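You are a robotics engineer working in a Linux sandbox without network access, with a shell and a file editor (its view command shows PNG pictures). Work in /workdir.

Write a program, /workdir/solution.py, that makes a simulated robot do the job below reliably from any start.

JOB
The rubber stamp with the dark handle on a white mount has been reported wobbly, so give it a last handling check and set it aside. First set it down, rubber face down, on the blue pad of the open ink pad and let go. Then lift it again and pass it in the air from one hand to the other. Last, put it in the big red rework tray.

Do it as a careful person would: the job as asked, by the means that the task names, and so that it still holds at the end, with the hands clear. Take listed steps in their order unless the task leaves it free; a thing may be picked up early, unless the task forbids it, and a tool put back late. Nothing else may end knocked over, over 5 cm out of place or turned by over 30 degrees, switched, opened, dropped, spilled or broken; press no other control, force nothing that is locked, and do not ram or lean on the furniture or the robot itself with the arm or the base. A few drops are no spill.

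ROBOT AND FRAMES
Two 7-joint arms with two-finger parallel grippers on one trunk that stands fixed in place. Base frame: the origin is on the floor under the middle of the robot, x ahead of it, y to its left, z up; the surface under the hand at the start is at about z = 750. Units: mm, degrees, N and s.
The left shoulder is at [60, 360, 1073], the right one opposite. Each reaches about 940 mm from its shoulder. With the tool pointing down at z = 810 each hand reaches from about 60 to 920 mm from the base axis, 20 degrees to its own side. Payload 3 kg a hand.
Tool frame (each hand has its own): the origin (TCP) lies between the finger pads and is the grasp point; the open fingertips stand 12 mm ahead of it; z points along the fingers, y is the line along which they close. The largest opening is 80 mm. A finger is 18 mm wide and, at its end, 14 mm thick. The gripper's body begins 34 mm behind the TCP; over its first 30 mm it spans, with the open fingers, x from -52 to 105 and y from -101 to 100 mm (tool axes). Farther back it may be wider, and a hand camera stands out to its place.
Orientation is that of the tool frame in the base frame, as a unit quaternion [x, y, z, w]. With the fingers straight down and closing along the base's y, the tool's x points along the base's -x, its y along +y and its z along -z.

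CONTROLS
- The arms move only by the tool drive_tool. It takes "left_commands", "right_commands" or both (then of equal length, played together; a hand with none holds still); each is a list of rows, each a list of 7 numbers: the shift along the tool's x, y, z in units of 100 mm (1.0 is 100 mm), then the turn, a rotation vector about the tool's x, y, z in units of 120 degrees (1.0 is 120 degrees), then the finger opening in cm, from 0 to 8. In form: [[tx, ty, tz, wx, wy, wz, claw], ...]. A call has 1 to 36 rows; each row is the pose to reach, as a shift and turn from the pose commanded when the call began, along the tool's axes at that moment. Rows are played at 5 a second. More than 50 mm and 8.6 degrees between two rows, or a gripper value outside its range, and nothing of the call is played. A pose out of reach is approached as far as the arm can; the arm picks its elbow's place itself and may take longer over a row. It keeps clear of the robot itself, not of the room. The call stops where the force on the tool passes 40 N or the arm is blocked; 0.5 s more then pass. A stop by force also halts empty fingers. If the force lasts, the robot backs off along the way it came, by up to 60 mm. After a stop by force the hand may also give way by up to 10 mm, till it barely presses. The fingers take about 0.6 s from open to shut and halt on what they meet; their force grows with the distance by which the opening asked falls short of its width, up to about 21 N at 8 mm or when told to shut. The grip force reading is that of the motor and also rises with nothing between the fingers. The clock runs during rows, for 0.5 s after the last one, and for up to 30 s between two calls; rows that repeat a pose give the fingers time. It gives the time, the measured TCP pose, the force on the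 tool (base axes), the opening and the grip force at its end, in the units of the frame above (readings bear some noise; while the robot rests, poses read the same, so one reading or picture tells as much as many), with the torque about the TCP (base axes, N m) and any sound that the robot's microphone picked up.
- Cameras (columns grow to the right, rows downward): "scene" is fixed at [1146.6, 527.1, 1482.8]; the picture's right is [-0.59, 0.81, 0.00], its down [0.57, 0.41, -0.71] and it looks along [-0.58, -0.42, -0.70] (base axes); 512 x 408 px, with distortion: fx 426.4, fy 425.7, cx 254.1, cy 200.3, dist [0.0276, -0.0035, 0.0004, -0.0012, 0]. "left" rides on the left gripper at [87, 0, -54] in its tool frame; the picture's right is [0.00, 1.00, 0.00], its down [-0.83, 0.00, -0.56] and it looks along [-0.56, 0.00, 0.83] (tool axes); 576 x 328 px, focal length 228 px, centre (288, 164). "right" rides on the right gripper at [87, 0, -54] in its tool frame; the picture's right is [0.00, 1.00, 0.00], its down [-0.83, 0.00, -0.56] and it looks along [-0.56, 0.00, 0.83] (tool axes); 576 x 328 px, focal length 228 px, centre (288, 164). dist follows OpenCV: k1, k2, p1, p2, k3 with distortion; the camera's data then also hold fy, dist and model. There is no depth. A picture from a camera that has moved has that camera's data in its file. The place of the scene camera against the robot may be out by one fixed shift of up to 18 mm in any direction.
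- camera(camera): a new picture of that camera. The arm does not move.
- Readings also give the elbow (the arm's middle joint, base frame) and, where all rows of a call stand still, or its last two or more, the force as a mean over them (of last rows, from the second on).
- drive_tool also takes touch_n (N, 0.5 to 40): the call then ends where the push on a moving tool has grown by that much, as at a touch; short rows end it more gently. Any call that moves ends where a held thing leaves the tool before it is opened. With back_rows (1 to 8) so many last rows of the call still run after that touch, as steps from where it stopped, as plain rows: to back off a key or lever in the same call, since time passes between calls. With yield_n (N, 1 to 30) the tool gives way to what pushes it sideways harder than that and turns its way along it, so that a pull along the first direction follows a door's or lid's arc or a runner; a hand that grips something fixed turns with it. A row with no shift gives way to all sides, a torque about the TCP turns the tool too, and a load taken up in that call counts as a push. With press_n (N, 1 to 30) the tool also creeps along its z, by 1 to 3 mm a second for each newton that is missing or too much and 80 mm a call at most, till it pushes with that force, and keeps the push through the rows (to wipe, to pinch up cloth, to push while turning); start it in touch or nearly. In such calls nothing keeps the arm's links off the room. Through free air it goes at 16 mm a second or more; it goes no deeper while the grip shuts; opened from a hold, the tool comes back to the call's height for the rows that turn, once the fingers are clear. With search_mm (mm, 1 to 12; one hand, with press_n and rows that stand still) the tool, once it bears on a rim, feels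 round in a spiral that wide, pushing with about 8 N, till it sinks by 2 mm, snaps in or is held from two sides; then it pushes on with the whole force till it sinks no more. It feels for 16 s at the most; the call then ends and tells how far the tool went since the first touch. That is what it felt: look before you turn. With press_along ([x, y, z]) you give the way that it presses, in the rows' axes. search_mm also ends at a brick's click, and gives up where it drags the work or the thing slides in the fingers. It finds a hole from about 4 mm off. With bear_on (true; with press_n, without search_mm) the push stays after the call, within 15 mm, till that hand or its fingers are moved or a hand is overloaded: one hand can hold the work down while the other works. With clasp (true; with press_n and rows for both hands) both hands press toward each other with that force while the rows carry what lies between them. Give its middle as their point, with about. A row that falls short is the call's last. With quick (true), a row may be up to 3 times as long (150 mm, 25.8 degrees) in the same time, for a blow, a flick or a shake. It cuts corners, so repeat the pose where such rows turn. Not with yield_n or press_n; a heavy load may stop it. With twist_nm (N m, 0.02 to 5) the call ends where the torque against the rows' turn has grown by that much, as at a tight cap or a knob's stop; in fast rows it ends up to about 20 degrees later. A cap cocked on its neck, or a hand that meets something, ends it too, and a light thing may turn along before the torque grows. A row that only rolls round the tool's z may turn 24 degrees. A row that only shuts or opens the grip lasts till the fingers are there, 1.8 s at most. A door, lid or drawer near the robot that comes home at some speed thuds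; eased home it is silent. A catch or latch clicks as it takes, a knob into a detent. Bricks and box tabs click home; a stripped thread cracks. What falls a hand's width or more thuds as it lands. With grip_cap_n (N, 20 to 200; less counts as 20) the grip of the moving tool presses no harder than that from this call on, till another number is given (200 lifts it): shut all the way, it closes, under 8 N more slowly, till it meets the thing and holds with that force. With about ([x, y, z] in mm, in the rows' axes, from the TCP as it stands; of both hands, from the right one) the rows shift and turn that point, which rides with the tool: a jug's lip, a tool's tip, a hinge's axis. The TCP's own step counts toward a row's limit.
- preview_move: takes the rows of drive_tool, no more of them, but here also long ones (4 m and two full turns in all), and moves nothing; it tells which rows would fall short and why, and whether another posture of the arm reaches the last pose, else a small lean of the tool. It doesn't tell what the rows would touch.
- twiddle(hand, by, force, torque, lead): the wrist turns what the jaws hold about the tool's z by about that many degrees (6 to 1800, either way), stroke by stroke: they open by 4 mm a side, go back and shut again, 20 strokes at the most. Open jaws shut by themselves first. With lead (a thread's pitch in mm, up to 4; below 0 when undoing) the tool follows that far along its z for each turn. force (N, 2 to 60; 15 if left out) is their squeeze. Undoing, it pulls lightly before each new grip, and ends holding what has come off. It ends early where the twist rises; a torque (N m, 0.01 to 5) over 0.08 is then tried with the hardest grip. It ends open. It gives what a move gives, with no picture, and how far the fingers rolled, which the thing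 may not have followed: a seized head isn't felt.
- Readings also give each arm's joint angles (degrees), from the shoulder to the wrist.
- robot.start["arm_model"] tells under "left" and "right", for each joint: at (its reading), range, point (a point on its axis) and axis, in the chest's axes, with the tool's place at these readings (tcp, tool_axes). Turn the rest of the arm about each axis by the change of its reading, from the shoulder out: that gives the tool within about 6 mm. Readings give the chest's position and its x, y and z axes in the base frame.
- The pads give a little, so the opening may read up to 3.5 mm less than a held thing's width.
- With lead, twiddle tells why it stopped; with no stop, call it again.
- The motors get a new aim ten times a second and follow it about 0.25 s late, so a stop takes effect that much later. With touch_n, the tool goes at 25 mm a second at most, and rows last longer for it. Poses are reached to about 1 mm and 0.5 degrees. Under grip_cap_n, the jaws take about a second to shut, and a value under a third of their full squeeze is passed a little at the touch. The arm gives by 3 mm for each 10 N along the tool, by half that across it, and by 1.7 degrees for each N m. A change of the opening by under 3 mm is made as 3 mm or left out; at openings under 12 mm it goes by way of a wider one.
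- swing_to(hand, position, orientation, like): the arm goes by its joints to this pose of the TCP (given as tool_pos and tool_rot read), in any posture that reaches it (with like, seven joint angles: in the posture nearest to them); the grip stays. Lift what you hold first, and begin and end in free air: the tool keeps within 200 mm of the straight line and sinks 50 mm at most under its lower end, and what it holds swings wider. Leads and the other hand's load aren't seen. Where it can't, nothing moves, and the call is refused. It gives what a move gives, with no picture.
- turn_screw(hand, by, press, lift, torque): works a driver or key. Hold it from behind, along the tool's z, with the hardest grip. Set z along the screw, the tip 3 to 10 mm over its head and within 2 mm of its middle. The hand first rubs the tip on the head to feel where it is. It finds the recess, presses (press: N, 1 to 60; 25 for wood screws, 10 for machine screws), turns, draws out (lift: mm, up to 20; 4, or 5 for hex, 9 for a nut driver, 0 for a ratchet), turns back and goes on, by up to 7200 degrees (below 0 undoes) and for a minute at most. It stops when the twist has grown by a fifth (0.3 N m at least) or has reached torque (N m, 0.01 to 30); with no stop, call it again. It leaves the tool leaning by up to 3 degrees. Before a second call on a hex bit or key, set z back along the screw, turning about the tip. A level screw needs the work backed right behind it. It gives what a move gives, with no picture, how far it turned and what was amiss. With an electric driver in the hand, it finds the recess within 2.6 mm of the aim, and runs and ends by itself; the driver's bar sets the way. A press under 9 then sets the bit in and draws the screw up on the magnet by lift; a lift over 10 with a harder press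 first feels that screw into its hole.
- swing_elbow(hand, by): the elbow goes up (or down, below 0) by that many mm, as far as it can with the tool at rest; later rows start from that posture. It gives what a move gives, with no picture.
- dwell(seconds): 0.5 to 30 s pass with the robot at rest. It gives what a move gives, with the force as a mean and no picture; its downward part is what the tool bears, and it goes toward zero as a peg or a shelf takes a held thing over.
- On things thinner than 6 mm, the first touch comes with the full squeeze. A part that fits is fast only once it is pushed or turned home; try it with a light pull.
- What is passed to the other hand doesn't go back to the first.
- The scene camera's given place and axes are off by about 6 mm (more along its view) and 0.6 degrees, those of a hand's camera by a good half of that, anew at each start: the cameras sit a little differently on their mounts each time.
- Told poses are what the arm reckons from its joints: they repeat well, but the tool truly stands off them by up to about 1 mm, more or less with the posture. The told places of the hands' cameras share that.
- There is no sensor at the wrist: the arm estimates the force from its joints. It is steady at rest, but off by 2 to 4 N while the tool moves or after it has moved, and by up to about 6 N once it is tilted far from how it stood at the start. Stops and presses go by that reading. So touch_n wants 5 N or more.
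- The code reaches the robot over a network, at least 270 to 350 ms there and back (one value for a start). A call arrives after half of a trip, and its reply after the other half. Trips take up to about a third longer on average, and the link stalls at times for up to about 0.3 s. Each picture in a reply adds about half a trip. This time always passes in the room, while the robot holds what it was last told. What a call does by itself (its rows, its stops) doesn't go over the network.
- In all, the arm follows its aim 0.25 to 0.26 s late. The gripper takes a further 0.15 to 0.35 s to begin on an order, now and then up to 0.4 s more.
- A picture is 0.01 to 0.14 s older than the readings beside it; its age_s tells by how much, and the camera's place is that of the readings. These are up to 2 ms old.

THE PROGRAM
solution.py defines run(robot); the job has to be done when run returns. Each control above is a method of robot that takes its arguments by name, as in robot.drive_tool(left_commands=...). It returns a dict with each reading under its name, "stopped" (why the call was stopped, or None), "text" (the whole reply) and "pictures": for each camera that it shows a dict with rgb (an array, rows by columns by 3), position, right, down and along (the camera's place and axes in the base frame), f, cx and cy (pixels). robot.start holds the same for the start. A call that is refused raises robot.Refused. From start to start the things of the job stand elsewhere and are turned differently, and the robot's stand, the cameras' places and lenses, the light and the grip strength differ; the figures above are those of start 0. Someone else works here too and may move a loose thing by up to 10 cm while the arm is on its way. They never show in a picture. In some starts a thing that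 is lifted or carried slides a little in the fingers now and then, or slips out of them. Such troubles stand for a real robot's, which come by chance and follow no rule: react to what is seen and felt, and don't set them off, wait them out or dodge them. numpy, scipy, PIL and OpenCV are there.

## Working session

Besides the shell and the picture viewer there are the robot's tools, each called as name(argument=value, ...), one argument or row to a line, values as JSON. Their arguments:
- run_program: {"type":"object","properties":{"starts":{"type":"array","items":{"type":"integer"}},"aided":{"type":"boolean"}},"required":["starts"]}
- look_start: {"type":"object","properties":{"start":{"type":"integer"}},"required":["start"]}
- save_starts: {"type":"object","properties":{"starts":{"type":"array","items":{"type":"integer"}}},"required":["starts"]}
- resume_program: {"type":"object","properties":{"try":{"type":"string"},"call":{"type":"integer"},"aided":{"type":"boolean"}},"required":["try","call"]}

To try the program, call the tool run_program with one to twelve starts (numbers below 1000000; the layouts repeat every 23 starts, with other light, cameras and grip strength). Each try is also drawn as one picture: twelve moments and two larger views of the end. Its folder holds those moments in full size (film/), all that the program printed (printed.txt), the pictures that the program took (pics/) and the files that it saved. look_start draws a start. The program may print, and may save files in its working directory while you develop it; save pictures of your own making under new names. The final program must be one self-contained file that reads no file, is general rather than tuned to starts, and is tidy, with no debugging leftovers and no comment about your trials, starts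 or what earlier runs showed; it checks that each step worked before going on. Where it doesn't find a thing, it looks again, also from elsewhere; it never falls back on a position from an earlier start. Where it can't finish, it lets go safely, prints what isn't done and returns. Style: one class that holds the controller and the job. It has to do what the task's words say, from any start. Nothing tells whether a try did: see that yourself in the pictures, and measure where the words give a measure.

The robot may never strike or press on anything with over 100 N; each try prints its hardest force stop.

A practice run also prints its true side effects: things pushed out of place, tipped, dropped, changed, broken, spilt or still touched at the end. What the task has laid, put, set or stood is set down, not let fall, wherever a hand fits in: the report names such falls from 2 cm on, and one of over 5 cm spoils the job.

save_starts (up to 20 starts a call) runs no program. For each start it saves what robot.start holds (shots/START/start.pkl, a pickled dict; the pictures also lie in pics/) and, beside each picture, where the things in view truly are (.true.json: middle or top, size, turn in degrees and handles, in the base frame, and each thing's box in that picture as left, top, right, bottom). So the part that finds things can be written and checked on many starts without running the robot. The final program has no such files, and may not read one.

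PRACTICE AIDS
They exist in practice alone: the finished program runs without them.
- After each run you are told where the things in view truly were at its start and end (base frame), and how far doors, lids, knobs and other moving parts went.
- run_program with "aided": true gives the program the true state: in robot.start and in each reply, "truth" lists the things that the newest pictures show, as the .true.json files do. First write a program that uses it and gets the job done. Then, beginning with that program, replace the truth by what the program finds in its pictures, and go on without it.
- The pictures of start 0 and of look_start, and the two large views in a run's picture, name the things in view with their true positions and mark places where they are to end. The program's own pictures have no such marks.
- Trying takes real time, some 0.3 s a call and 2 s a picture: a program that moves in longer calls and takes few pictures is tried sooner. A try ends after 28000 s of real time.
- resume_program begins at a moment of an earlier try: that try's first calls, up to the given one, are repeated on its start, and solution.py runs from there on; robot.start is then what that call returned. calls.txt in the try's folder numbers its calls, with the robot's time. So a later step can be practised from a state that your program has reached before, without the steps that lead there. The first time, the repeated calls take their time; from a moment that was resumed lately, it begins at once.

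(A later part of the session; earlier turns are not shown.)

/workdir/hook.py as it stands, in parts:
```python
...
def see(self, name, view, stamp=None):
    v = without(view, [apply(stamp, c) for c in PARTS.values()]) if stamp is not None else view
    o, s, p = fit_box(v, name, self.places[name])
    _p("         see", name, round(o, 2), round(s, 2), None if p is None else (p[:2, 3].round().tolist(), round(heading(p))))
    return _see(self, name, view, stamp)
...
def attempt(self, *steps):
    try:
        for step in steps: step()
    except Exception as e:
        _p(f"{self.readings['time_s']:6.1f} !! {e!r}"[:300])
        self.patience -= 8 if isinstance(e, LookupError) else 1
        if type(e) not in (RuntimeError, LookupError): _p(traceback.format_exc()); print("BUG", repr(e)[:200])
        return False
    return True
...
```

run_program(
  starts=[112,113,114,115,116,117,118,119,120,121,122,123],
)

```text
start 112: the program ran to its end; ended at 190 s after 151 calls; force stops 0; side effects: none; picture: runs/015_start112/film.png
truly, at the start (base frame, mm): rubber stamp middle [635.0, -151.0, 787.0], turned 142.0 degrees; ink pad top [424.0, -26.0, 764.0], turned -166.0 degrees; rework tray middle [435.0, 385.0, 785.0], turned -174.0 degrees; flux cleaner wick pot middle [740.0, -200.0, 799.0], turned 180.0 degrees; bench brush middle [550.0, -330.0, 767.0], turned -90.0 degrees; marker pen middle [610.0, -80.0, 759.0], turned -172.0 degrees; parts scale tare button middle [544.0, 15.0, 769.0], slid to -0.0 (shut 0.0, open 2.0); parts scale middle [630.0, 70.0, 759.0], turned -90.0 degrees; ink pad middle [433.0, -61.0, 758.0], turned -166.0 degrees
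truly, at the end (base frame, mm): rubber stamp middle [635.0, -151.0, 787.0], turned 142.0 degrees; ink pad top [424.0, -26.0, 764.0], turned -166.0 degrees; rework tray middle [435.0, 385.0, 785.0], turned -174.0 degrees; bench brush middle [550.0, -330.0, 767.0], turned -90.0 degrees; lot book middle [555.0, -470.0, 753.0], turned -90.0 degrees
truly, parts that move: parts scale tare button slides from 0 (shut) to 2 (open) mm: -0 at the start, -0 to -0 on the way, -0 at the end
BUG TypeError("type numpy.bool doesn't define __round__ method")
BUG TypeError("type numpy.bool doesn't define __round__ method")
BUG TypeError("type numpy.bool doesn't define __round__ method")
BUG TypeError("type numpy.bool doesn't define __round__ method")
BUG TypeError("type numpy.bool doesn't define __round__ method")
BUG TypeError("type numpy.bool doesn't define __round__ method")
BUG TypeError("type numpy.bool doesn't define __round__ method")
BUG TypeError("type numpy.bool doesn't define __round__ method")
BUG TypeError("type numpy.bool doesn't define __round__ method")
BUG TypeError("type numpy.bool doesn't define __round__ method")
BUG TypeError("type numpy.bool doesn't define __round__ method")
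BUG TypeError("type numpy.bool doesn't define __round__ method")
BUG TypeError("type numpy.bool doesn't define __round__ method")
BUG TypeError("type numpy.bool doesn't define __round__ method")
BUG TypeError("type numpy.bool doesn't define __round__ method")
BUG TypeError("type numpy.bool doesn't define __round__ method")
BUG TypeError("type numpy.bool doesn't define __round__ method")
BUG TypeError("type numpy.bool doesn't define __round__ method")
BUG TypeError("type numpy.bool doesn't define __round__ method")
BUG TypeError("type numpy.bool doesn't define __round__ method")
BUG TypeError("type numpy.bool doesn't define __round__ method")
BUG TypeError("type numpy.bool doesn't define __round__ method")
BUG TypeError("type numpy.bool doesn't define __round__ method")
BUG TypeError("type numpy.bool doesn't define __round__ method")
BUG TypeError("type numpy.bool doesn't define __round__ method")
BUG TypeError("type numpy.bool doesn't define __round__ method")
BUG TypeError("type numpy.bool doesn't define __round__ method")
BUG TypeError("type numpy.bool doesn't define __round__ method")
BUG TypeError("type numpy.bool doesn't define __round__ method")
BUG TypeError("type numpy.bool doesn't define __round__ method")
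Not done: setting the stamp on the pad, passing it to the other hand, putting it in the tray.

start 113: the program ran to its end; ended at 208 s after 151 calls; force stops 0; side effects: none; picture: runs/015_start113/film.png
truly, at the start (base frame, mm): rubber stamp middle [349.0, -258.0, 787.0], turned 84.0 degrees; ink pad top [314.0, 46.0, 764.0], turned -121.0 degrees; rework tray middle [570.0, 373.0, 785.0], turned 90.0 degrees; bench brush middle [550.0, -330.0, 767.0], turned -90.0 degrees; marker pen middle [610.0, -80.0, 759.0], turned -172.0 degrees; parts scale tare button middle [544.0, 15.0, 769.0], slid to -0.0 (shut 0.0, open 2.0); flux cleaner wick pot middle [740.0, -200.0, 799.0], turned 180.0 degrees; ink pad middle [345.0, 27.0, 758.0], turned -121.0 degrees; parts scale middle [630.0, 70.0, 759.0], turned -90.0 degrees
truly, at the end (base frame, mm): rubber stamp middle [349.0, -258.0, 787.0], turned 84.0 degrees; ink pad top [314.0, 46.0, 764.0], turned -121.0 degrees; rework tray middle [570.0, 373.0, 785.0], turned 90.0 degrees; bench brush middle [550.0, -330.0, 767.0], turned -90.0 degrees; lot book middle [555.0, -470.0, 753.0], turned -90.0 degrees
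truly, parts that move: parts scale tare button slides from 0 (shut) to 2 (open) mm: -0 at the start, -0 to -0 on the way, -0 at the end
BUG TypeError("type numpy.bool doesn't define __round__ method")
BUG TypeError("type numpy.bool doesn't define __round__ method")
BUG TypeError("type numpy.bool doesn't define __round__ method")
BUG TypeError("type numpy.bool doesn't define __round__ method")
BUG TypeError("type numpy.bool doesn't define __round__ method")
BUG TypeError("type numpy.bool doesn't define __round__ method")
BUG TypeError("type numpy.bool doesn't define __round__ method")
BUG TypeError("type numpy.bool doesn't define __round__ method")
BUG TypeError("type numpy.bool doesn't define __round__ method")
BUG TypeError("type numpy.bool doesn't define __round__ method")
BUG TypeError("type numpy.bool doesn't define __round__ method")
BUG TypeError("type numpy.bool doesn't define __round__ method")
BUG TypeError("type numpy.bool doesn't define __round__ method")
BUG TypeError("type numpy.bool doesn't define __round__ method")
BUG TypeError("type numpy.bool doesn't define __round__ method")
BUG TypeError("type numpy.bool doesn't define __round__ method")
BUG TypeError("type numpy.bool doesn't define __round__ method")
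BUG TypeError("type numpy.bool doesn't define __round__ method")
BUG TypeError("type numpy.bool doesn't define __round__ method")
BUG TypeError("type numpy.bool doesn't define __round__ method")
BUG TypeError("type numpy.bool doesn't define __round__ method")
BUG TypeError("type numpy.bool doesn't define __round__ method")
BUG TypeError("type numpy.bool doesn't define __round__ method")
BUG TypeError("type numpy.bool doesn't define __round__ method")
BUG TypeError("type numpy.bool doesn't define __round__ method")
BUG TypeError("type numpy.bool doesn't define __round__ method")
BUG TypeError("type numpy.bool doesn't define __round__ method")
BUG TypeError("type numpy.bool doesn't define __round__ method")
BUG TypeError("type numpy.bool doesn't define __round__ method")
BUG TypeError("type numpy.bool doesn't define __round__ method")
Not done: setting the stamp on the pad, passing it to the other hand, putting it in the tray.

start 114: the program ran to its end; ended at 222 s after 151 calls; force stops 0; side effects: none; picture: runs/015_start114/film.png
truly, at the start (base frame, mm): rubber stamp middle [575.0, -374.0, 787.0], turned 0.0 degrees; ink pad top [575.0, -202.0, 764.0], turned -22.0 degrees; rework tray middle [666.0, 324.0, 785.0], turned -169.0 degrees; ink pad middle [588.0, -168.0, 758.0], turned -22.0 degrees; bench brush middle [750.0, -380.0, 767.0], turned -90.0 degrees; parts scale tare button middle [744.0, -35.0, 769.0], slid to -0.0 (shut 0.0, open 2.0)
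truly, at the end (base frame, mm): rubber stamp middle [575.0, -374.0, 787.0], turned 0.0 degrees; ink pad top [575.0, -202.0, 764.0], turned -22.0 degrees; rework tray middle [666.0, 324.0, 785.0], turned -169.0 degrees; ink pad middle [588.0, -168.0, 758.0], turned -22.0 degrees; bench brush middle [750.0, -380.0, 767.0], turned -90.0 degrees
truly, parts that move: parts scale tare button slides from 0 (shut) to 2 (open) mm: -0 at the start, -0 to -0 on the way, -0 at the end
BUG TypeError("type numpy.bool doesn't define __round__ method")
BUG TypeError("type numpy.bool doesn't define __round__ method")
BUG TypeError("type numpy.bool doesn't define __round__ method")
BUG TypeError("type numpy.bool doesn't define __round__ method")
BUG TypeError("type numpy.bool doesn't define __round__ method")
BUG TypeError("type numpy.bool doesn't define __round__ method")
BUG TypeError("type numpy.bool doesn't define __round__ method")
BUG TypeError("type numpy.bool doesn't define __round__ method")
BUG TypeError("type numpy.bool doesn't define __round__ method")
BUG TypeError("type numpy.bool doesn't define __round__ method")
BUG TypeError("type numpy.bool doesn't define __round__ method")
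BUG TypeError("type numpy.bool doesn't define __round__ method")
BUG TypeError("type numpy.bool doesn't define __round__ method")
BUG TypeError("type numpy.bool doesn't define __round__ method")
BUG TypeError("type numpy.bool doesn't define __round__ method")
BUG TypeError("type numpy.bool doesn't define __round__ method")
BUG TypeError("type numpy.bool doesn't define __round__ method")
BUG TypeError("type numpy.bool doesn't define __round__ method")
BUG TypeError("type numpy.bool doesn't define __round__ method")
BUG TypeError("type numpy.bool doesn't define __round__ method")
BUG TypeError("type numpy.bool doesn't define __round__ method")
BUG TypeError("type numpy.bool doesn't define __round__ method")
BUG TypeError("type numpy.bool doesn't define __round__ method")
BUG TypeError("type numpy.bool doesn't define __round__ method")
BUG TypeError("type numpy.bool doesn't define __round__ method")
BUG TypeError("type numpy.bool doesn't define __round__ method")
BUG TypeError("type numpy.bool doesn't define __round__ method")
BUG TypeError("type numpy.bool doesn't define __round__ method")
BUG TypeError("type numpy.bool doesn't define __round__ method")
BUG TypeError("type numpy.bool doesn't define __round__ method")
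Not done: setting the stamp on the pad, passing it to the other hand, putting it in the tray.

start 115: the program ran to its end; ended at 207 s after 151 calls; force stops 0; side effects: none; picture: runs/015_start115/film.png
truly, at the start (base frame, mm): rubber stamp middle [634.0, -235.0, 787.0], turned -149.0 degrees; ink pad top [509.0, 40.0, 764.0], turned 8.0 degrees; rework tray middle [610.0, 330.0, 785.0], turned 180.0 degrees; bench brush middle [700.0, -330.0, 767.0], turned -90.0 degrees; ink pad middle [504.0, 76.0, 758.0], turned 8.0 degrees; parts scale tare button middle [694.0, 15.0, 769.0], slid to -0.0 (shut 0.0, open 2.0); marker pen middle [760.0, -80.0, 759.0], turned -172.0 degrees
truly, at the end (base frame, mm): rubber stamp middle [634.0, -235.0, 787.0], turned -149.0 degrees; ink pad top [509.0, 40.0, 764.0], turned 8.0 degrees; rework tray middle [610.0, 330.0, 785.0], turned 180.0 degrees; bench brush middle [700.0, -330.0, 767.0], turned -90.0 degrees; lot book middle [705.0, -470.0, 753.0], turned -90.0 degrees
truly, parts that move: parts scale tare button slides from 0 (shut) to 2 (open) mm: -0 at the start, -0 to -0 on the way, -0 at the end
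BUG TypeError("type numpy.bool doesn't define __round__ method")
BUG TypeError("type numpy.bool doesn't define __round__ method")
BUG TypeError("type numpy.bool doesn't define __round__ method")
BUG TypeError("type numpy.bool doesn't define __round__ method")
BUG TypeError("type numpy.bool doesn't define __round__ method")
BUG TypeError("type numpy.bool doesn't define __round__ method")
BUG TypeError("type numpy.bool doesn't define __round__ method")
BUG TypeError("type numpy.bool doesn't define __round__ method")
BUG TypeError("type numpy.bool doesn't define __round__ method")
BUG TypeError("type numpy.bool doesn't define __round__ method")
BUG TypeError("type numpy.bool doesn't define __round__ method")
BUG TypeError("type numpy.bool doesn't define __round__ method")
BUG TypeError("type numpy.bool doesn't define __round__ method")
BUG TypeError("type numpy.bool doesn't define __round__ method")
BUG TypeError("type numpy.bool doesn't define __round__ method")
BUG TypeError("type numpy.bool doesn't define __round__ method")
BUG TypeError("type numpy.bool doesn't define __round__ method")
BUG TypeError("type numpy.bool doesn't define __round__ method")
BUG TypeError("type numpy.bool doesn't define __round__ method")
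BUG TypeError("type numpy.bool doesn't define __round__ method")
BUG TypeError("type numpy.bool doesn't define __round__ method")
BUG TypeError("type numpy.bool doesn't define __round__ method")
BUG TypeError("type numpy.bool doesn't define __round__ method")
BUG TypeError("type numpy.bool doesn't define __round__ method")
BUG TypeError("type numpy.bool doesn't define __round__ method")
BUG TypeError("type numpy.bool doesn't define __round__ method")
BUG TypeError("type numpy.bool doesn't define __round__ method")
BUG TypeError("type numpy.bool doesn't define __round__ method")
BUG TypeError("type numpy.bool doesn't define __round__ method")
BUG TypeError("type numpy.bool doesn't define __round__ method")
Not done: setting the stamp on the pad, passing it to the other hand, putting it in the tray.

start 116: the program ran to its end; ended at 208 s after 151 calls; force stops 0; side effects: none; picture: runs/015_start116/film.png
truly, at the start (base frame, mm): rubber stamp middle [622.0, -242.0, 787.0], turned 12.0 degrees; ink pad top [463.0, -11.0, 764.0], turned 97.0 degrees; rework tray middle [505.0, 323.0, 785.0], turned -10.0 degrees; bench brush middle [650.0, -380.0, 767.0], turned -90.0 degrees; marker pen middle [710.0, -130.0, 759.0], turned -172.0 degrees; flux cleaner wick pot middle [840.0, -250.0, 799.0], turned 180.0 degrees; parts scale tare button middle [644.0, -35.0, 769.0], slid to -0.0 (shut 0.0, open 2.0); ink pad middle [427.0, -15.0, 758.0], turned 97.0 degrees; parts scale middle [730.0, 20.0, 759.0], turned -90.0 degrees; lot book middle [655.0, -520.0, 753.0], turned -90.0 degrees
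truly, at the end (base frame, mm): rubber stamp middle [622.0, -242.0, 787.0], turned 12.0 degrees; ink pad top [463.0, -11.0, 764.0], turned 97.0 degrees; rework tray middle [505.0, 323.0, 785.0], turned -10.0 degrees; bench brush middle [650.0, -380.0, 767.0], turned -90.0 degrees; lot book middle [655.0, -520.0, 753.0], turned -90.0 degrees
truly, parts that move: parts scale tare button slides from 0 (shut) to 2 (open) mm: -0 at the start, -0 to -0 on the way, -0 at the end
BUG TypeError("type numpy.bool doesn't define __round__ method")
BUG TypeError("type numpy.bool doesn't define __round__ method")
BUG TypeError("type numpy.bool doesn't define __round__ method")
BUG TypeError("type numpy.bool doesn't define __round__ method")
BUG TypeError("type numpy.bool doesn't define __round__ method")
BUG TypeError("type numpy.bool doesn't define __round__ method")
BUG TypeError("type numpy.bool doesn't define __round__ method")
BUG TypeError("type numpy.bool doesn't define __round__ method")
BUG TypeError("type numpy.bool doesn't define __round__ method")
BUG TypeError("type numpy.bool doesn't define __round__ method")
BUG TypeError("type numpy.bool doesn't define __round__ method")
BUG TypeError("type numpy.bool doesn't define __round__ method")
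BUG TypeError("type numpy.bool doesn't define __round__ method")
BUG TypeError("type numpy.bool doesn't define __round__ method")
BUG TypeError("type numpy.bool doesn't define __round__ method")
BUG TypeError("type numpy.bool doesn't define __round__ method")
BUG TypeError("type numpy.bool doesn't define __round__ method")
BUG TypeError("type numpy.bool doesn't define __round__ method")
BUG TypeError("type numpy.bool doesn't define __round__ method")
BUG TypeError("type numpy.bool doesn't define __round__ method")
BUG TypeError("type numpy.bool doesn't define __round__ method")
BUG TypeError("type numpy.bool doesn't define __round__ method")
BUG TypeError("type numpy.bool doesn't define __round__ method")
BUG TypeError("type numpy.bool doesn't define __round__ method")
BUG TypeError("type numpy.bool doesn't define __round__ method")
BUG TypeError("type numpy.bool doesn't define __round__ method")
BUG TypeError("type numpy.bool doesn't define __round__ method")
BUG TypeError("type numpy.bool doesn't define __round__ method")
BUG TypeError("type numpy.bool doesn't define __round__ method")
BUG TypeError("type numpy.bool doesn't define __round__ method")
Not done: setting the stamp on the pad, passing it to the other hand, putting it in the tray.

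start 117: the program ran to its end; ended at 213 s after 151 calls; force stops 0; side effects: none; picture: runs/015_start117/film.png
truly, at the start (base frame, mm): rubber stamp middle [544.0, -321.0, 787.0], turned 40.0 degrees; ink pad top [496.0, -97.0, 764.0], turned -25.0 degrees; rework tray middle [560.0, 355.0, 785.0], turned -160.0 degrees; bench brush middle [700.0, -380.0, 767.0], turned -90.0 degrees; lot book middle [705.0, -520.0, 753.0], turned -90.0 degrees; marker pen middle [760.0, -130.0, 759.0], turned -172.0 degrees; flux cleaner wick pot middle [890.0, -250.0, 799.0], turned 180.0 degrees; ink pad middle [511.0, -64.0, 758.0], turned -25.0 degrees; parts scale tare button middle [694.0, -35.0, 769.0], slid to -0.0 (shut 0.0, open 2.0)
truly, at the end (base frame, mm): rubber stamp middle [544.0, -321.0, 787.0], turned 40.0 degrees; ink pad top [496.0, -97.0, 764.0], turned -25.0 degrees; rework tray middle [560.0, 355.0, 785.0], turned -160.0 degrees; bench brush middle [700.0, -380.0, 767.0], turned -90.0 degrees; lot book middle [705.0, -520.0, 753.0], turned -90.0 degrees
truly, parts that move: parts scale tare button slides from 0 (shut) to 2 (open) mm: -0 at the start, -0 to -0 on the way, -0 at the end
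BUG TypeError("type numpy.bool doesn't define __round__ method")
BUG TypeError("type numpy.bool doesn't define __round__ method")
BUG TypeError("type numpy.bool doesn't define __round__ method")
BUG TypeError("type numpy.bool doesn't define __round__ method")
BUG TypeError("type numpy.bool doesn't define __round__ method")
BUG TypeError("type numpy.bool doesn't define __round__ method")
BUG TypeError("type numpy.bool doesn't define __round__ method")
BUG TypeError("type numpy.bool doesn't define __round__ method")
BUG TypeError("type numpy.bool doesn't define __round__ method")
BUG TypeError("type numpy.bool doesn't define __round__ method")
BUG TypeError("type numpy.bool doesn't define __round__ method")
BUG TypeError("type numpy.bool doesn't define __round__ method")
BUG TypeError("type numpy.bool doesn't define __round__ method")
BUG TypeError("type numpy.bool doesn't define __round__ method")
BUG TypeError("type numpy.bool doesn't define __round__ method")
BUG TypeError("type numpy.bool doesn't define __round__ method")
BUG TypeError("type numpy.bool doesn't define __round__ method")
BUG TypeError("type numpy.bool doesn't define __round__ method")
BUG TypeError("type numpy.bool doesn't define __round__ method")
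BUG TypeError("type numpy.bool doesn't define __round__ method")
BUG TypeError("type numpy.bool doesn't define __round__ method")
BUG TypeError("type numpy.bool doesn't define __round__ method")
BUG TypeError("type numpy.bool doesn't define __round__ method")
BUG TypeError("type numpy.bool doesn't define __round__ method")
BUG TypeError("type numpy.bool doesn't define __round__ method")
BUG TypeError("type numpy.bool doesn't define __round__ method")
BUG TypeError("type numpy.bool doesn't define __round__ method")
BUG TypeError("type numpy.bool doesn't define __round__ method")
BUG TypeError("type numpy.bool doesn't define __round__ method")
BUG TypeError("type numpy.bool doesn't define __round__ method")
Not done: setting the stamp on the pad, passing it to the other hand, putting it in the tray.

start 118: the program ran to its end; ended at 239 s after 151 calls; force stops 0; side effects: none; picture: runs/015_start118/film.png
truly, at the start (base frame, mm): rubber stamp middle [360.0, -235.0, 787.0], turned 174.0 degrees; ink pad top [442.0, -17.0, 764.0], turned -163.0 degrees; rework tray middle [670.0, 335.0, 785.0], turned -171.0 degrees; parts scale tare button middle [644.0, -35.0, 769.0], slid to -0.0 (shut 0.0, open 2.0); parts scale middle [730.0, 20.0, 759.0], turned -90.0 degrees; bench brush middle [650.0, -380.0, 767.0], turned -90.0 degrees; marker pen middle [710.0, -130.0, 759.0], turned -172.0 degrees; ink pad middle [452.0, -52.0, 758.0], turned -163.0 degrees; flux cleaner wick pot middle [840.0, -250.0, 799.0], turned 180.0 degrees
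truly, at the end (base frame, mm): rubber stamp middle [360.0, -235.0, 787.0], turned 174.0 degrees; ink pad top [442.0, -17.0, 764.0], turned -163.0 degrees; rework tray middle [670.0, 335.0, 785.0], turned -171.0 degrees; bench brush middle [650.0, -380.0, 767.0], turned -90.0 degrees; lot book middle [655.0, -520.0, 753.0], turned -90.0 degrees
truly, parts that move: parts scale tare button slides from 0 (shut) to 2 (open) mm: -0 at the start, -0 to -0 on the way, -0 at the end
BUG TypeError("type numpy.bool doesn't define __round__ method")
BUG TypeError("type numpy.bool doesn't define __round__ method")
BUG TypeError("type numpy.bool doesn't define __round__ method")
BUG TypeError("type numpy.bool doesn't define __round__ method")
BUG TypeError("type numpy.bool doesn't define __round__ method")
BUG TypeError("type numpy.bool doesn't define __round__ method")
BUG TypeError("type numpy.bool doesn't define __round__ method")
BUG TypeError("type numpy.bool doesn't define __round__ method")
BUG TypeError("type numpy.bool doesn't define __round__ method")
BUG TypeError("type numpy.bool doesn't define __round__ method")
BUG TypeError("type numpy.bool doesn't define __round__ method")
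BUG TypeError("type numpy.bool doesn't define __round__ method")
BUG TypeError("type numpy.bool doesn't define __round__ method")
BUG TypeError("type numpy.bool doesn't define __round__ method")
BUG TypeError("type numpy.bool doesn't define __round__ method")
BUG TypeError("type numpy.bool doesn't define __round__ method")
BUG TypeError("type numpy.bool doesn't define __round__ method")
BUG TypeError("type numpy.bool doesn't define __round__ method")
BUG TypeError("type numpy.bool doesn't define __round__ method")
BUG TypeError("type numpy.bool doesn't define __round__ method")
BUG TypeError("type numpy.bool doesn't define __round__ method")
BUG TypeError("type numpy.bool doesn't define __round__ method")
BUG TypeError("type numpy.bool doesn't define __round__ method")
BUG TypeError("type numpy.bool doesn't define __round__ method")
BUG TypeError("type numpy.bool doesn't define __round__ method")
BUG TypeError("type numpy.bool doesn't define __round__ method")
BUG TypeError("type numpy.bool doesn't define __round__ method")
BUG TypeError("type numpy.bool doesn't define __round__ method")
BUG TypeError("type numpy.bool doesn't define __round__ method")
BUG TypeError("type numpy.bool doesn't define __round__ method")
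Not done: setting the stamp on the pad, passing it to the other hand, putting it in the tray.

start 119: the program ran to its end; ended at 222 s after 151 calls; force stops 0; side effects: none; picture: runs/015_start119/film.png
truly, at the start (base frame, mm): rubber stamp middle [409.0, -296.0, 787.0], turned 70.0 degrees; ink pad top [577.0, -251.0, 764.0], turned 5.0 degrees; rework tray middle [765.0, 349.0, 785.0], turned 173.0 degrees; parts scale tare button middle [694.0, -35.0, 769.0], slid to -0.0 (shut 0.0, open 2.0); parts scale middle [780.0, 20.0, 759.0], turned -90.0 degrees; ink pad middle [574.0, -215.0, 758.0], turned 5.0 degrees; bench brush middle [700.0, -380.0, 767.0], turned -90.0 degrees
truly, at the end (base frame, mm): rubber stamp middle [409.0, -296.0, 787.0], turned 70.0 degrees; ink pad top [577.0, -251.0, 764.0], turned 5.0 degrees; rework tray middle [765.0, 349.0, 785.0], turned 173.0 degrees; ink pad middle [574.0, -215.0, 758.0], turned 5.0 degrees; bench brush middle [700.0, -380.0, 767.0], turned -90.0 degrees; lot book middle [705.0, -520.0, 753.0], turned -90.0 degrees
truly, parts that move: parts scale tare button slides from 0 (shut) to 2 (open) mm: -0 at the start, -0 to -0 on the way, -0 at the end
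BUG TypeError("type numpy.bool doesn't define __round__ method")
BUG TypeError("type numpy.bool doesn't define __round__ method")
BUG TypeError("type numpy.bool doesn't define __round__ method")
BUG TypeError("type numpy.bool doesn't define __round__ method")
BUG TypeError("type numpy.bool doesn't define __round__ method")
BUG TypeError("type numpy.bool doesn't define __round__ method")
BUG TypeError("type numpy.bool doesn't define __round__ method")
BUG TypeError("type numpy.bool doesn't define __round__ method")
BUG TypeError("type numpy.bool doesn't define __round__ method")
BUG TypeError("type numpy.bool doesn't define __round__ method")
BUG TypeError("type numpy.bool doesn't define __round__ method")
BUG TypeError("type numpy.bool doesn't define __round__ method")
BUG TypeError("type numpy.bool doesn't define __round__ method")
BUG TypeError("type numpy.bool doesn't define __round__ method")
BUG TypeError("type numpy.bool doesn't define __round__ method")
BUG TypeError("type numpy.bool doesn't define __round__ method")
BUG TypeError("type numpy.bool doesn't define __round__ method")
BUG TypeError("type numpy.bool doesn't define __round__ method")
BUG TypeError("type numpy.bool doesn't define __round__ method")
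BUG TypeError("type numpy.bool doesn't define __round__ method")
BUG TypeError("type numpy.bool doesn't define __round__ method")
BUG TypeError("type numpy.bool doesn't define __round__ method")
BUG TypeError("type numpy.bool doesn't define __round__ method")
BUG TypeError("type numpy.bool doesn't define __round__ method")
BUG TypeError("type numpy.bool doesn't define __round__ method")
BUG TypeError("type numpy.bool doesn't define __round__ method")
BUG TypeError("type numpy.bool doesn't define __round__ method")
BUG TypeError("type numpy.bool doesn't define __round__ method")
BUG TypeError("type numpy.bool doesn't define __round__ method")
BUG TypeError("type numpy.bool doesn't define __round__ method")
Not done: setting the stamp on the pad, passing it to the other hand, putting it in the tray.

start 120: the program ran to its end; ended at 214 s after 151 calls; force stops 0; side effects: none; picture: runs/015_start120/film.png
truly, at the start (base frame, mm): rubber stamp middle [749.0, -172.0, 787.0], turned 145.0 degrees; ink pad top [553.0, -26.0, 764.0], turned 77.0 degrees; rework tray middle [587.0, 416.0, 785.0], turned 0.0 degrees; ink pad middle [518.0, -17.0, 758.0], turned 77.0 degrees; parts scale tare button middle [744.0, 15.0, 769.0], slid to -0.0 (shut 0.0, open 2.0); marker pen middle [810.0, -80.0, 759.0], turned -172.0 degrees; bench brush middle [750.0, -330.0, 767.0], turned -90.0 degrees
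truly, at the end (base frame, mm): rubber stamp middle [749.0, -172.0, 787.0], turned 145.0 degrees; ink pad top [553.0, -26.0, 764.0], turned 77.0 degrees; rework tray middle [587.0, 416.0, 785.0], turned 0.0 degrees; bench brush middle [750.0, -330.0, 767.0], turned -90.0 degrees
truly, parts that move: parts scale tare button slides from 0 (shut) to 2 (open) mm: -0 at the start, -0 to -0 on the way, -0 at the end
BUG TypeError("type numpy.bool doesn't define __round__ method")
BUG TypeError("type numpy.bool doesn't define __round__ method")
BUG TypeError("type numpy.bool doesn't define __round__ method")
BUG TypeError("type numpy.bool doesn't define __round__ method")
BUG TypeError("type numpy.bool doesn't define __round__ method")
BUG TypeError("type numpy.bool doesn't define __round__ method")
BUG TypeError("type numpy.bool doesn't define __round__ method")
BUG TypeError("type numpy.bool doesn't define __round__ method")
BUG TypeError("type numpy.bool doesn't define __round__ method")
BUG TypeError("type numpy.bool doesn't define __round__ method")
BUG TypeError("type numpy.bool doesn't define __round__ method")
BUG TypeError("type numpy.bool doesn't define __round__ method")
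BUG TypeError("type numpy.bool doesn't define __round__ method")
BUG TypeError("type numpy.bool doesn't define __round__ method")
BUG TypeError("type numpy.bool doesn't define __round__ method")
BUG TypeError("type numpy.bool doesn't define __round__ method")
BUG TypeError("type numpy.bool doesn't define __round__ method")
BUG TypeError("type numpy.bool doesn't define __round__ method")
BUG TypeError("type numpy.bool doesn't define __round__ method")
BUG TypeError("type numpy.bool doesn't define __round__ method")
BUG TypeError("type numpy.bool doesn't define __round__ method")
BUG TypeError("type numpy.bool doesn't define __round__ method")
BUG TypeError("type numpy.bool doesn't define __round__ method")
BUG TypeError("type numpy.bool doesn't define __round__ method")
BUG TypeError("type numpy.bool doesn't define __round__ method")
BUG TypeError("type numpy.bool doesn't define __round__ method")
BUG TypeError("type numpy.bool doesn't define __round__ method")
BUG TypeError("type numpy.bool doesn't define __round__ method")
BUG TypeError("type numpy.bool doesn't define __round__ method")
BUG TypeError("type numpy.bool doesn't define __round__ method")
Not done: setting the stamp on the pad, passing it to the other hand, putting it in the tray.

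start 121: the program ran to its end; ended at 228 s after 151 calls; force stops 0; side effects: none; picture: runs/015_start121/film.png
truly, at the start (base frame, mm): rubber stamp middle [668.0, -246.0, 787.0], turned 90.0 degrees; ink pad top [460.0, -115.0, 764.0], turned 5.0 degrees; rework tray middle [665.0, 345.0, 785.0], turned -100.0 degrees; bench brush middle [700.0, -380.0, 767.0], turned -90.0 degrees; parts scale middle [780.0, 20.0, 759.0], turned -90.0 degrees; parts scale tare button middle [694.0, -35.0, 769.0], slid to -0.0 (shut 0.0, open 2.0); marker pen middle [760.0, -130.0, 759.0], turned -172.0 degrees; lot book middle [705.0, -520.0, 753.0], turned -90.0 degrees; flux cleaner wick pot middle [890.0, -250.0, 799.0], turned 180.0 degrees
truly, at the end (base frame, mm): rubber stamp middle [668.0, -246.0, 787.0], turned 90.0 degrees; ink pad top [460.0, -115.0, 764.0], turned 5.0 degrees; rework tray middle [665.0, 345.0, 785.0], turned -100.0 degrees; bench brush middle [700.0, -380.0, 767.0], turned -90.0 degrees; lot book middle [705.0, -520.0, 753.0], turned -90.0 degrees; ink pad middle [457.0, -79.0, 758.0], turned 5.0 degrees
truly, parts that move: parts scale tare button slides from 0 (shut) to 2 (open) mm: -0 at the start, -0 to -0 on the way, -0 at the end
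BUG TypeError("type numpy.bool doesn't define __round__ method")
BUG TypeError("type numpy.bool doesn't define __round__ method")
BUG TypeError("type numpy.bool doesn't define __round__ method")
BUG TypeError("type numpy.bool doesn't define __round__ method")
BUG TypeError("type numpy.bool doesn't define __round__ method")
BUG TypeError("type numpy.bool doesn't define __round__ method")
BUG TypeError("type numpy.bool doesn't define __round__ method")
BUG TypeError("type numpy.bool doesn't define __round__ method")
BUG TypeError("type numpy.bool doesn't define __round__ method")
BUG TypeError("type numpy.bool doesn't define __round__ method")
BUG TypeError("type numpy.bool doesn't define __round__ method")
BUG TypeError("type numpy.bool doesn't define __round__ method")
BUG TypeError("type numpy.bool doesn't define __round__ method")
BUG TypeError("type numpy.bool doesn't define __round__ method")
BUG TypeError("type numpy.bool doesn't define __round__ method")
BUG TypeError("type numpy.bool doesn't define __round__ method")
BUG TypeError("type numpy.bool doesn't define __round__ method")
BUG TypeError("type numpy.bool doesn't define __round__ method")
BUG TypeError("type numpy.bool doesn't define __round__ method")
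BUG TypeError("type numpy.bool doesn't define __round__ method")
BUG TypeError("type numpy.bool doesn't define __round__ method")
BUG TypeError("type numpy.bool doesn't define __round__ method")
BUG TypeError("type numpy.bool doesn't define __round__ method")
BUG TypeError("type numpy.bool doesn't define __round__ method")
BUG TypeError("type numpy.bool doesn't define __round__ method")
BUG TypeError("type numpy.bool doesn't define __round__ method")
BUG TypeError("type numpy.bool doesn't define __round__ method")
BUG TypeError("type numpy.bool doesn't define __round__ method")
BUG TypeError("type numpy.bool doesn't define __round__ method")
BUG TypeError("type numpy.bool doesn't define __round__ method")
Not done: setting the stamp on the pad, passing it to the other hand, putting it in the tray.

start 122: the program ran to its end; ended at 225 s after 151 calls; force stops 0; side effects: none; picture: runs/015_start122/film.png
truly, at the start (base frame, mm): rubber stamp middle [570.0, -223.0, 787.0], turned -98.0 degrees; ink pad top [663.0, -101.0, 764.0], turned 179.0 degrees; rework tray middle [862.0, 400.0, 785.0], turned -162.0 degrees; ink pad middle [662.0, -137.0, 758.0], turned 179.0 degrees; bench brush middle [750.0, -330.0, 767.0], turned -90.0 degrees; parts scale tare button middle [744.0, 15.0, 769.0], slid to -0.0 (shut 0.0, open 2.0); marker pen middle [810.0, -80.0, 759.0], turned -172.0 degrees; parts scale middle [830.0, 70.0, 759.0], turned -90.0 degrees
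truly, at the end (base frame, mm): rubber stamp middle [570.0, -223.0, 787.0], turned -98.0 degrees; ink pad top [663.0, -101.0, 764.0], turned 179.0 degrees; rework tray middle [862.0, 400.0, 785.0], turned -162.0 degrees; bench brush middle [750.0, -330.0, 767.0], turned -90.0 degrees
truly, parts that move: parts scale tare button slides from 0 (shut) to 2 (open) mm: -0 at the start, -0 to -0 on the way, -0 at the end
BUG TypeError("type numpy.bool doesn't define __round__ method")
BUG TypeError("type numpy.bool doesn't define __round__ method")
BUG TypeError("type numpy.bool doesn't define __round__ method")
BUG TypeError("type numpy.bool doesn't define __round__ method")
BUG TypeError("type numpy.bool doesn't define __round__ method")
BUG TypeError("type numpy.bool doesn't define __round__ method")
BUG TypeError("type numpy.bool doesn't define __round__ method")
BUG TypeError("type numpy.bool doesn't define __round__ method")
BUG TypeError("type numpy.bool doesn't define __round__ method")
BUG TypeError("type numpy.bool doesn't define __round__ method")
BUG TypeError("type numpy.bool doesn't define __round__ method")
BUG TypeError("type numpy.bool doesn't define __round__ method")
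BUG TypeError("type numpy.bool doesn't define __round__ method")
BUG TypeError("type numpy.bool doesn't define __round__ method")
BUG TypeError("type numpy.bool doesn't define __round__ method")
BUG TypeError("type numpy.bool doesn't define __round__ method")
BUG TypeError("type numpy.bool doesn't define __round__ method")
BUG TypeError("type numpy.bool doesn't define __round__ method")
BUG TypeError("type numpy.bool doesn't define __round__ method")
BUG TypeError("type numpy.bool doesn't define __round__ method")
BUG TypeError("type numpy.bool doesn't define __round__ method")
BUG TypeError("type numpy.bool doesn't define __round__ method")
BUG TypeError("type numpy.bool doesn't define __round__ method")
BUG TypeError("type numpy.bool doesn't define __round__ method")
BUG TypeError("type numpy.bool doesn't define __round__ method")
BUG TypeError("type numpy.bool doesn't define __round__ method")
BUG TypeError("type numpy.bool doesn't define __round__ method")
BUG TypeError("type numpy.bool doesn't define __round__ method")
BUG TypeError("type numpy.bool doesn't define __round__ method")
BUG TypeError("type numpy.bool doesn't define __round__ method")
Not done: setting the stamp on the pad, passing it to the other hand, putting it in the tray.

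start 123: the program ran to its end; ended at 261 s after 151 calls; force stops 0; side effects: none; picture: runs/015_start123/film.png
truly, at the start (base frame, mm): rubber stamp middle [438.0, -122.0, 787.0], turned 118.0 degrees; ink pad top [588.0, -190.0, 764.0], turned 154.0 degrees; rework tray middle [766.0, 287.0, 785.0], turned -174.0 degrees; bench brush middle [700.0, -380.0, 767.0], turned -90.0 degrees; ink pad middle [572.0, -222.0, 758.0], turned 154.0 degrees; marker pen middle [760.0, -130.0, 759.0], turned -172.0 degrees; lot book middle [705.0, -520.0, 753.0], turned -90.0 degrees; flux cleaner wick pot middle [890.0, -250.0, 799.0], turned 180.0 degrees; parts scale tare button middle [694.0, -35.0, 769.0], slid to -0.0 (shut 0.0, open 2.0); parts scale middle [780.0, 20.0, 759.0], turned -90.0 degrees
truly, at the end (base frame, mm): rubber stamp middle [438.0, -122.0, 787.0], turned 118.0 degrees; ink pad top [588.0, -190.0, 764.0], turned 154.0 degrees; rework tray middle [766.0, 287.0, 785.0], turned -174.0 degrees; bench brush middle [700.0, -380.0, 767.0], turned -90.0 degrees; ink pad middle [572.0, -222.0, 758.0], turned 154.0 degrees; lot book middle [705.0, -520.0, 753.0], turned -90.0 degrees
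truly, parts that move: parts scale tare button slides from 0 (shut) to 2 (open) mm: -0 at the start, -0 to -0 on the way, -0 at the end
BUG TypeError("type numpy.bool doesn't define __round__ method")
BUG TypeError("type numpy.bool doesn't define __round__ method")
BUG TypeError("type numpy.bool doesn't define __round__ method")
BUG TypeError("type numpy.bool doesn't define __round__ method")
BUG TypeError("type numpy.bool doesn't define __round__ method")
BUG TypeError("type numpy.bool doesn't define __round__ method")
BUG TypeError("type numpy.bool doesn't define __round__ method")
BUG TypeError("type numpy.bool doesn't define __round__ method")
BUG TypeError("type numpy.bool doesn't define __round__ method")
BUG TypeError("type numpy.bool doesn't define __round__ method")
BUG TypeError("type numpy.bool doesn't define __round__ method")
BUG TypeError("type numpy.bool doesn't define __round__ method")
BUG TypeError("type numpy.bool doesn't define __round__ method")
BUG TypeError("type numpy.bool doesn't define __round__ method")
BUG TypeError("type numpy.bool doesn't define __round__ method")
BUG TypeError("type numpy.bool doesn't define __round__ method")
BUG TypeError("type numpy.bool doesn't define __round__ method")
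BUG TypeError("type numpy.bool doesn't define __round__ method")
BUG TypeError("type numpy.bool doesn't define __round__ method")
BUG TypeError("type numpy.bool doesn't define __round__ method")
BUG TypeError("type numpy.bool doesn't define __round__ method")
BUG TypeError("type numpy.bool doesn't define __round__ method")
BUG TypeError("type numpy.bool doesn't define __round__ method")
BUG TypeError("type numpy.bool doesn't define __round__ method")
BUG TypeError("type numpy.bool doesn't define __round__ method")
BUG TypeError("type numpy.bool doesn't define __round__ method")
BUG TypeError("type numpy.bool doesn't define __round__ method")
BUG TypeError("type numpy.bool doesn't define __round__ method")
BUG TypeError("type numpy.bool doesn't define __round__ method")
BUG TypeError("type numpy.bool doesn't define __round__ method")
Not done: setting the stamp on the pad, passing it to the other hand, putting it in the tray.
```

```bash
cd /workdir && grep -m1 -B4 '^TypeError' runs/015_start112/trace.txt | cut -c1-160; sed -i 's/round(o, 2), round(s, 2), None/round(o, 2), s, None/' hook.py && sed -i 's/print("BUG", repr(e)\[:200\])/print("BUG", repr(e)[:200]); self.patience -= 15/' hook.py && cat main.py hook.py > solution.py && python3 -c "import solution" && rm -f trace.txt; rm -rf runs/015_*/log.pkl; df -h . | tail -1
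```

```text
       ~~~~~~~~~~~~~~^^^^^^^^^^^^^^^^^^^^^^^^^^^^^^^^^^^^^^^^^^^^^^^^^^^^^^^^^^^^^^^^
  File "solution.py", line 1157, in see
    _p("         see", name, round(o, 2), round(s, 2), None if p is None else (p[:2, 3].round().tolist(), round(heading(p))))
                                          ~~~~~^^^^^^
TypeError: type numpy.bool doesn't define __round__ method
/dev/vda        252G  7.5G   74G  10% /
```

run_program(
  starts=[135],
)

```text
start 135: the program ran to its end; ended at 99 s after 56 calls; force stops 0; side effects: none; picture: runs/016_start135/film.png
truly, at the start (base frame, mm): rubber stamp middle [635.0, -151.0, 787.0], turned 142.0 degrees; ink pad top [424.0, -26.0, 764.0], turned -166.0 degrees; rework tray middle [435.0, 385.0, 785.0], turned -174.0 degrees; flux cleaner wick pot middle [740.0, -200.0, 799.0], turned 180.0 degrees; marker pen middle [610.0, -80.0, 759.0], turned -172.0 degrees; bench brush middle [550.0, -330.0, 767.0], turned -90.0 degrees; parts scale tare button middle [544.0, 15.0, 769.0], slid to -0.0 (shut 0.0, open 2.0); parts scale middle [630.0, 70.0, 759.0], turned -90.0 degrees; ink pad middle [433.0, -61.0, 758.0], turned -166.0 degrees; lot book middle [555.0, -470.0, 753.0], turned -90.0 degrees; brass standoff middle [879.0, 90.0, 767.0], turned 169.0 degrees; brass standoff middle [879.0, 48.0, 767.0], turned -155.0 degrees
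truly, at the end (base frame, mm): rubber stamp middle [460.0, 387.0, 767.0], turned -84.0 degrees; ink pad top [424.0, -26.0, 764.0], turned -166.0 degrees; rework tray middle [435.0, 385.0, 785.0], turned -174.0 degrees; bench brush middle [550.0, -330.0, 767.0], turned -90.0 degrees; lot book middle [555.0, -470.0, 753.0], turned -90.0 degrees; parts scale middle [630.0, 70.0, 759.0], turned -90.0 degrees; parts scale tare button middle [544.0, 15.0, 769.0], slid to -0.0 (shut 0.0, open 2.0)
truly, parts that move: parts scale tare button slides from 0 (shut) to 2 (open) mm: -0 at the start, -0 to -0 on the way, -0 at the end
Done: the stamp stood on the ink pad, was passed from hand to hand and is in the rework tray.
```

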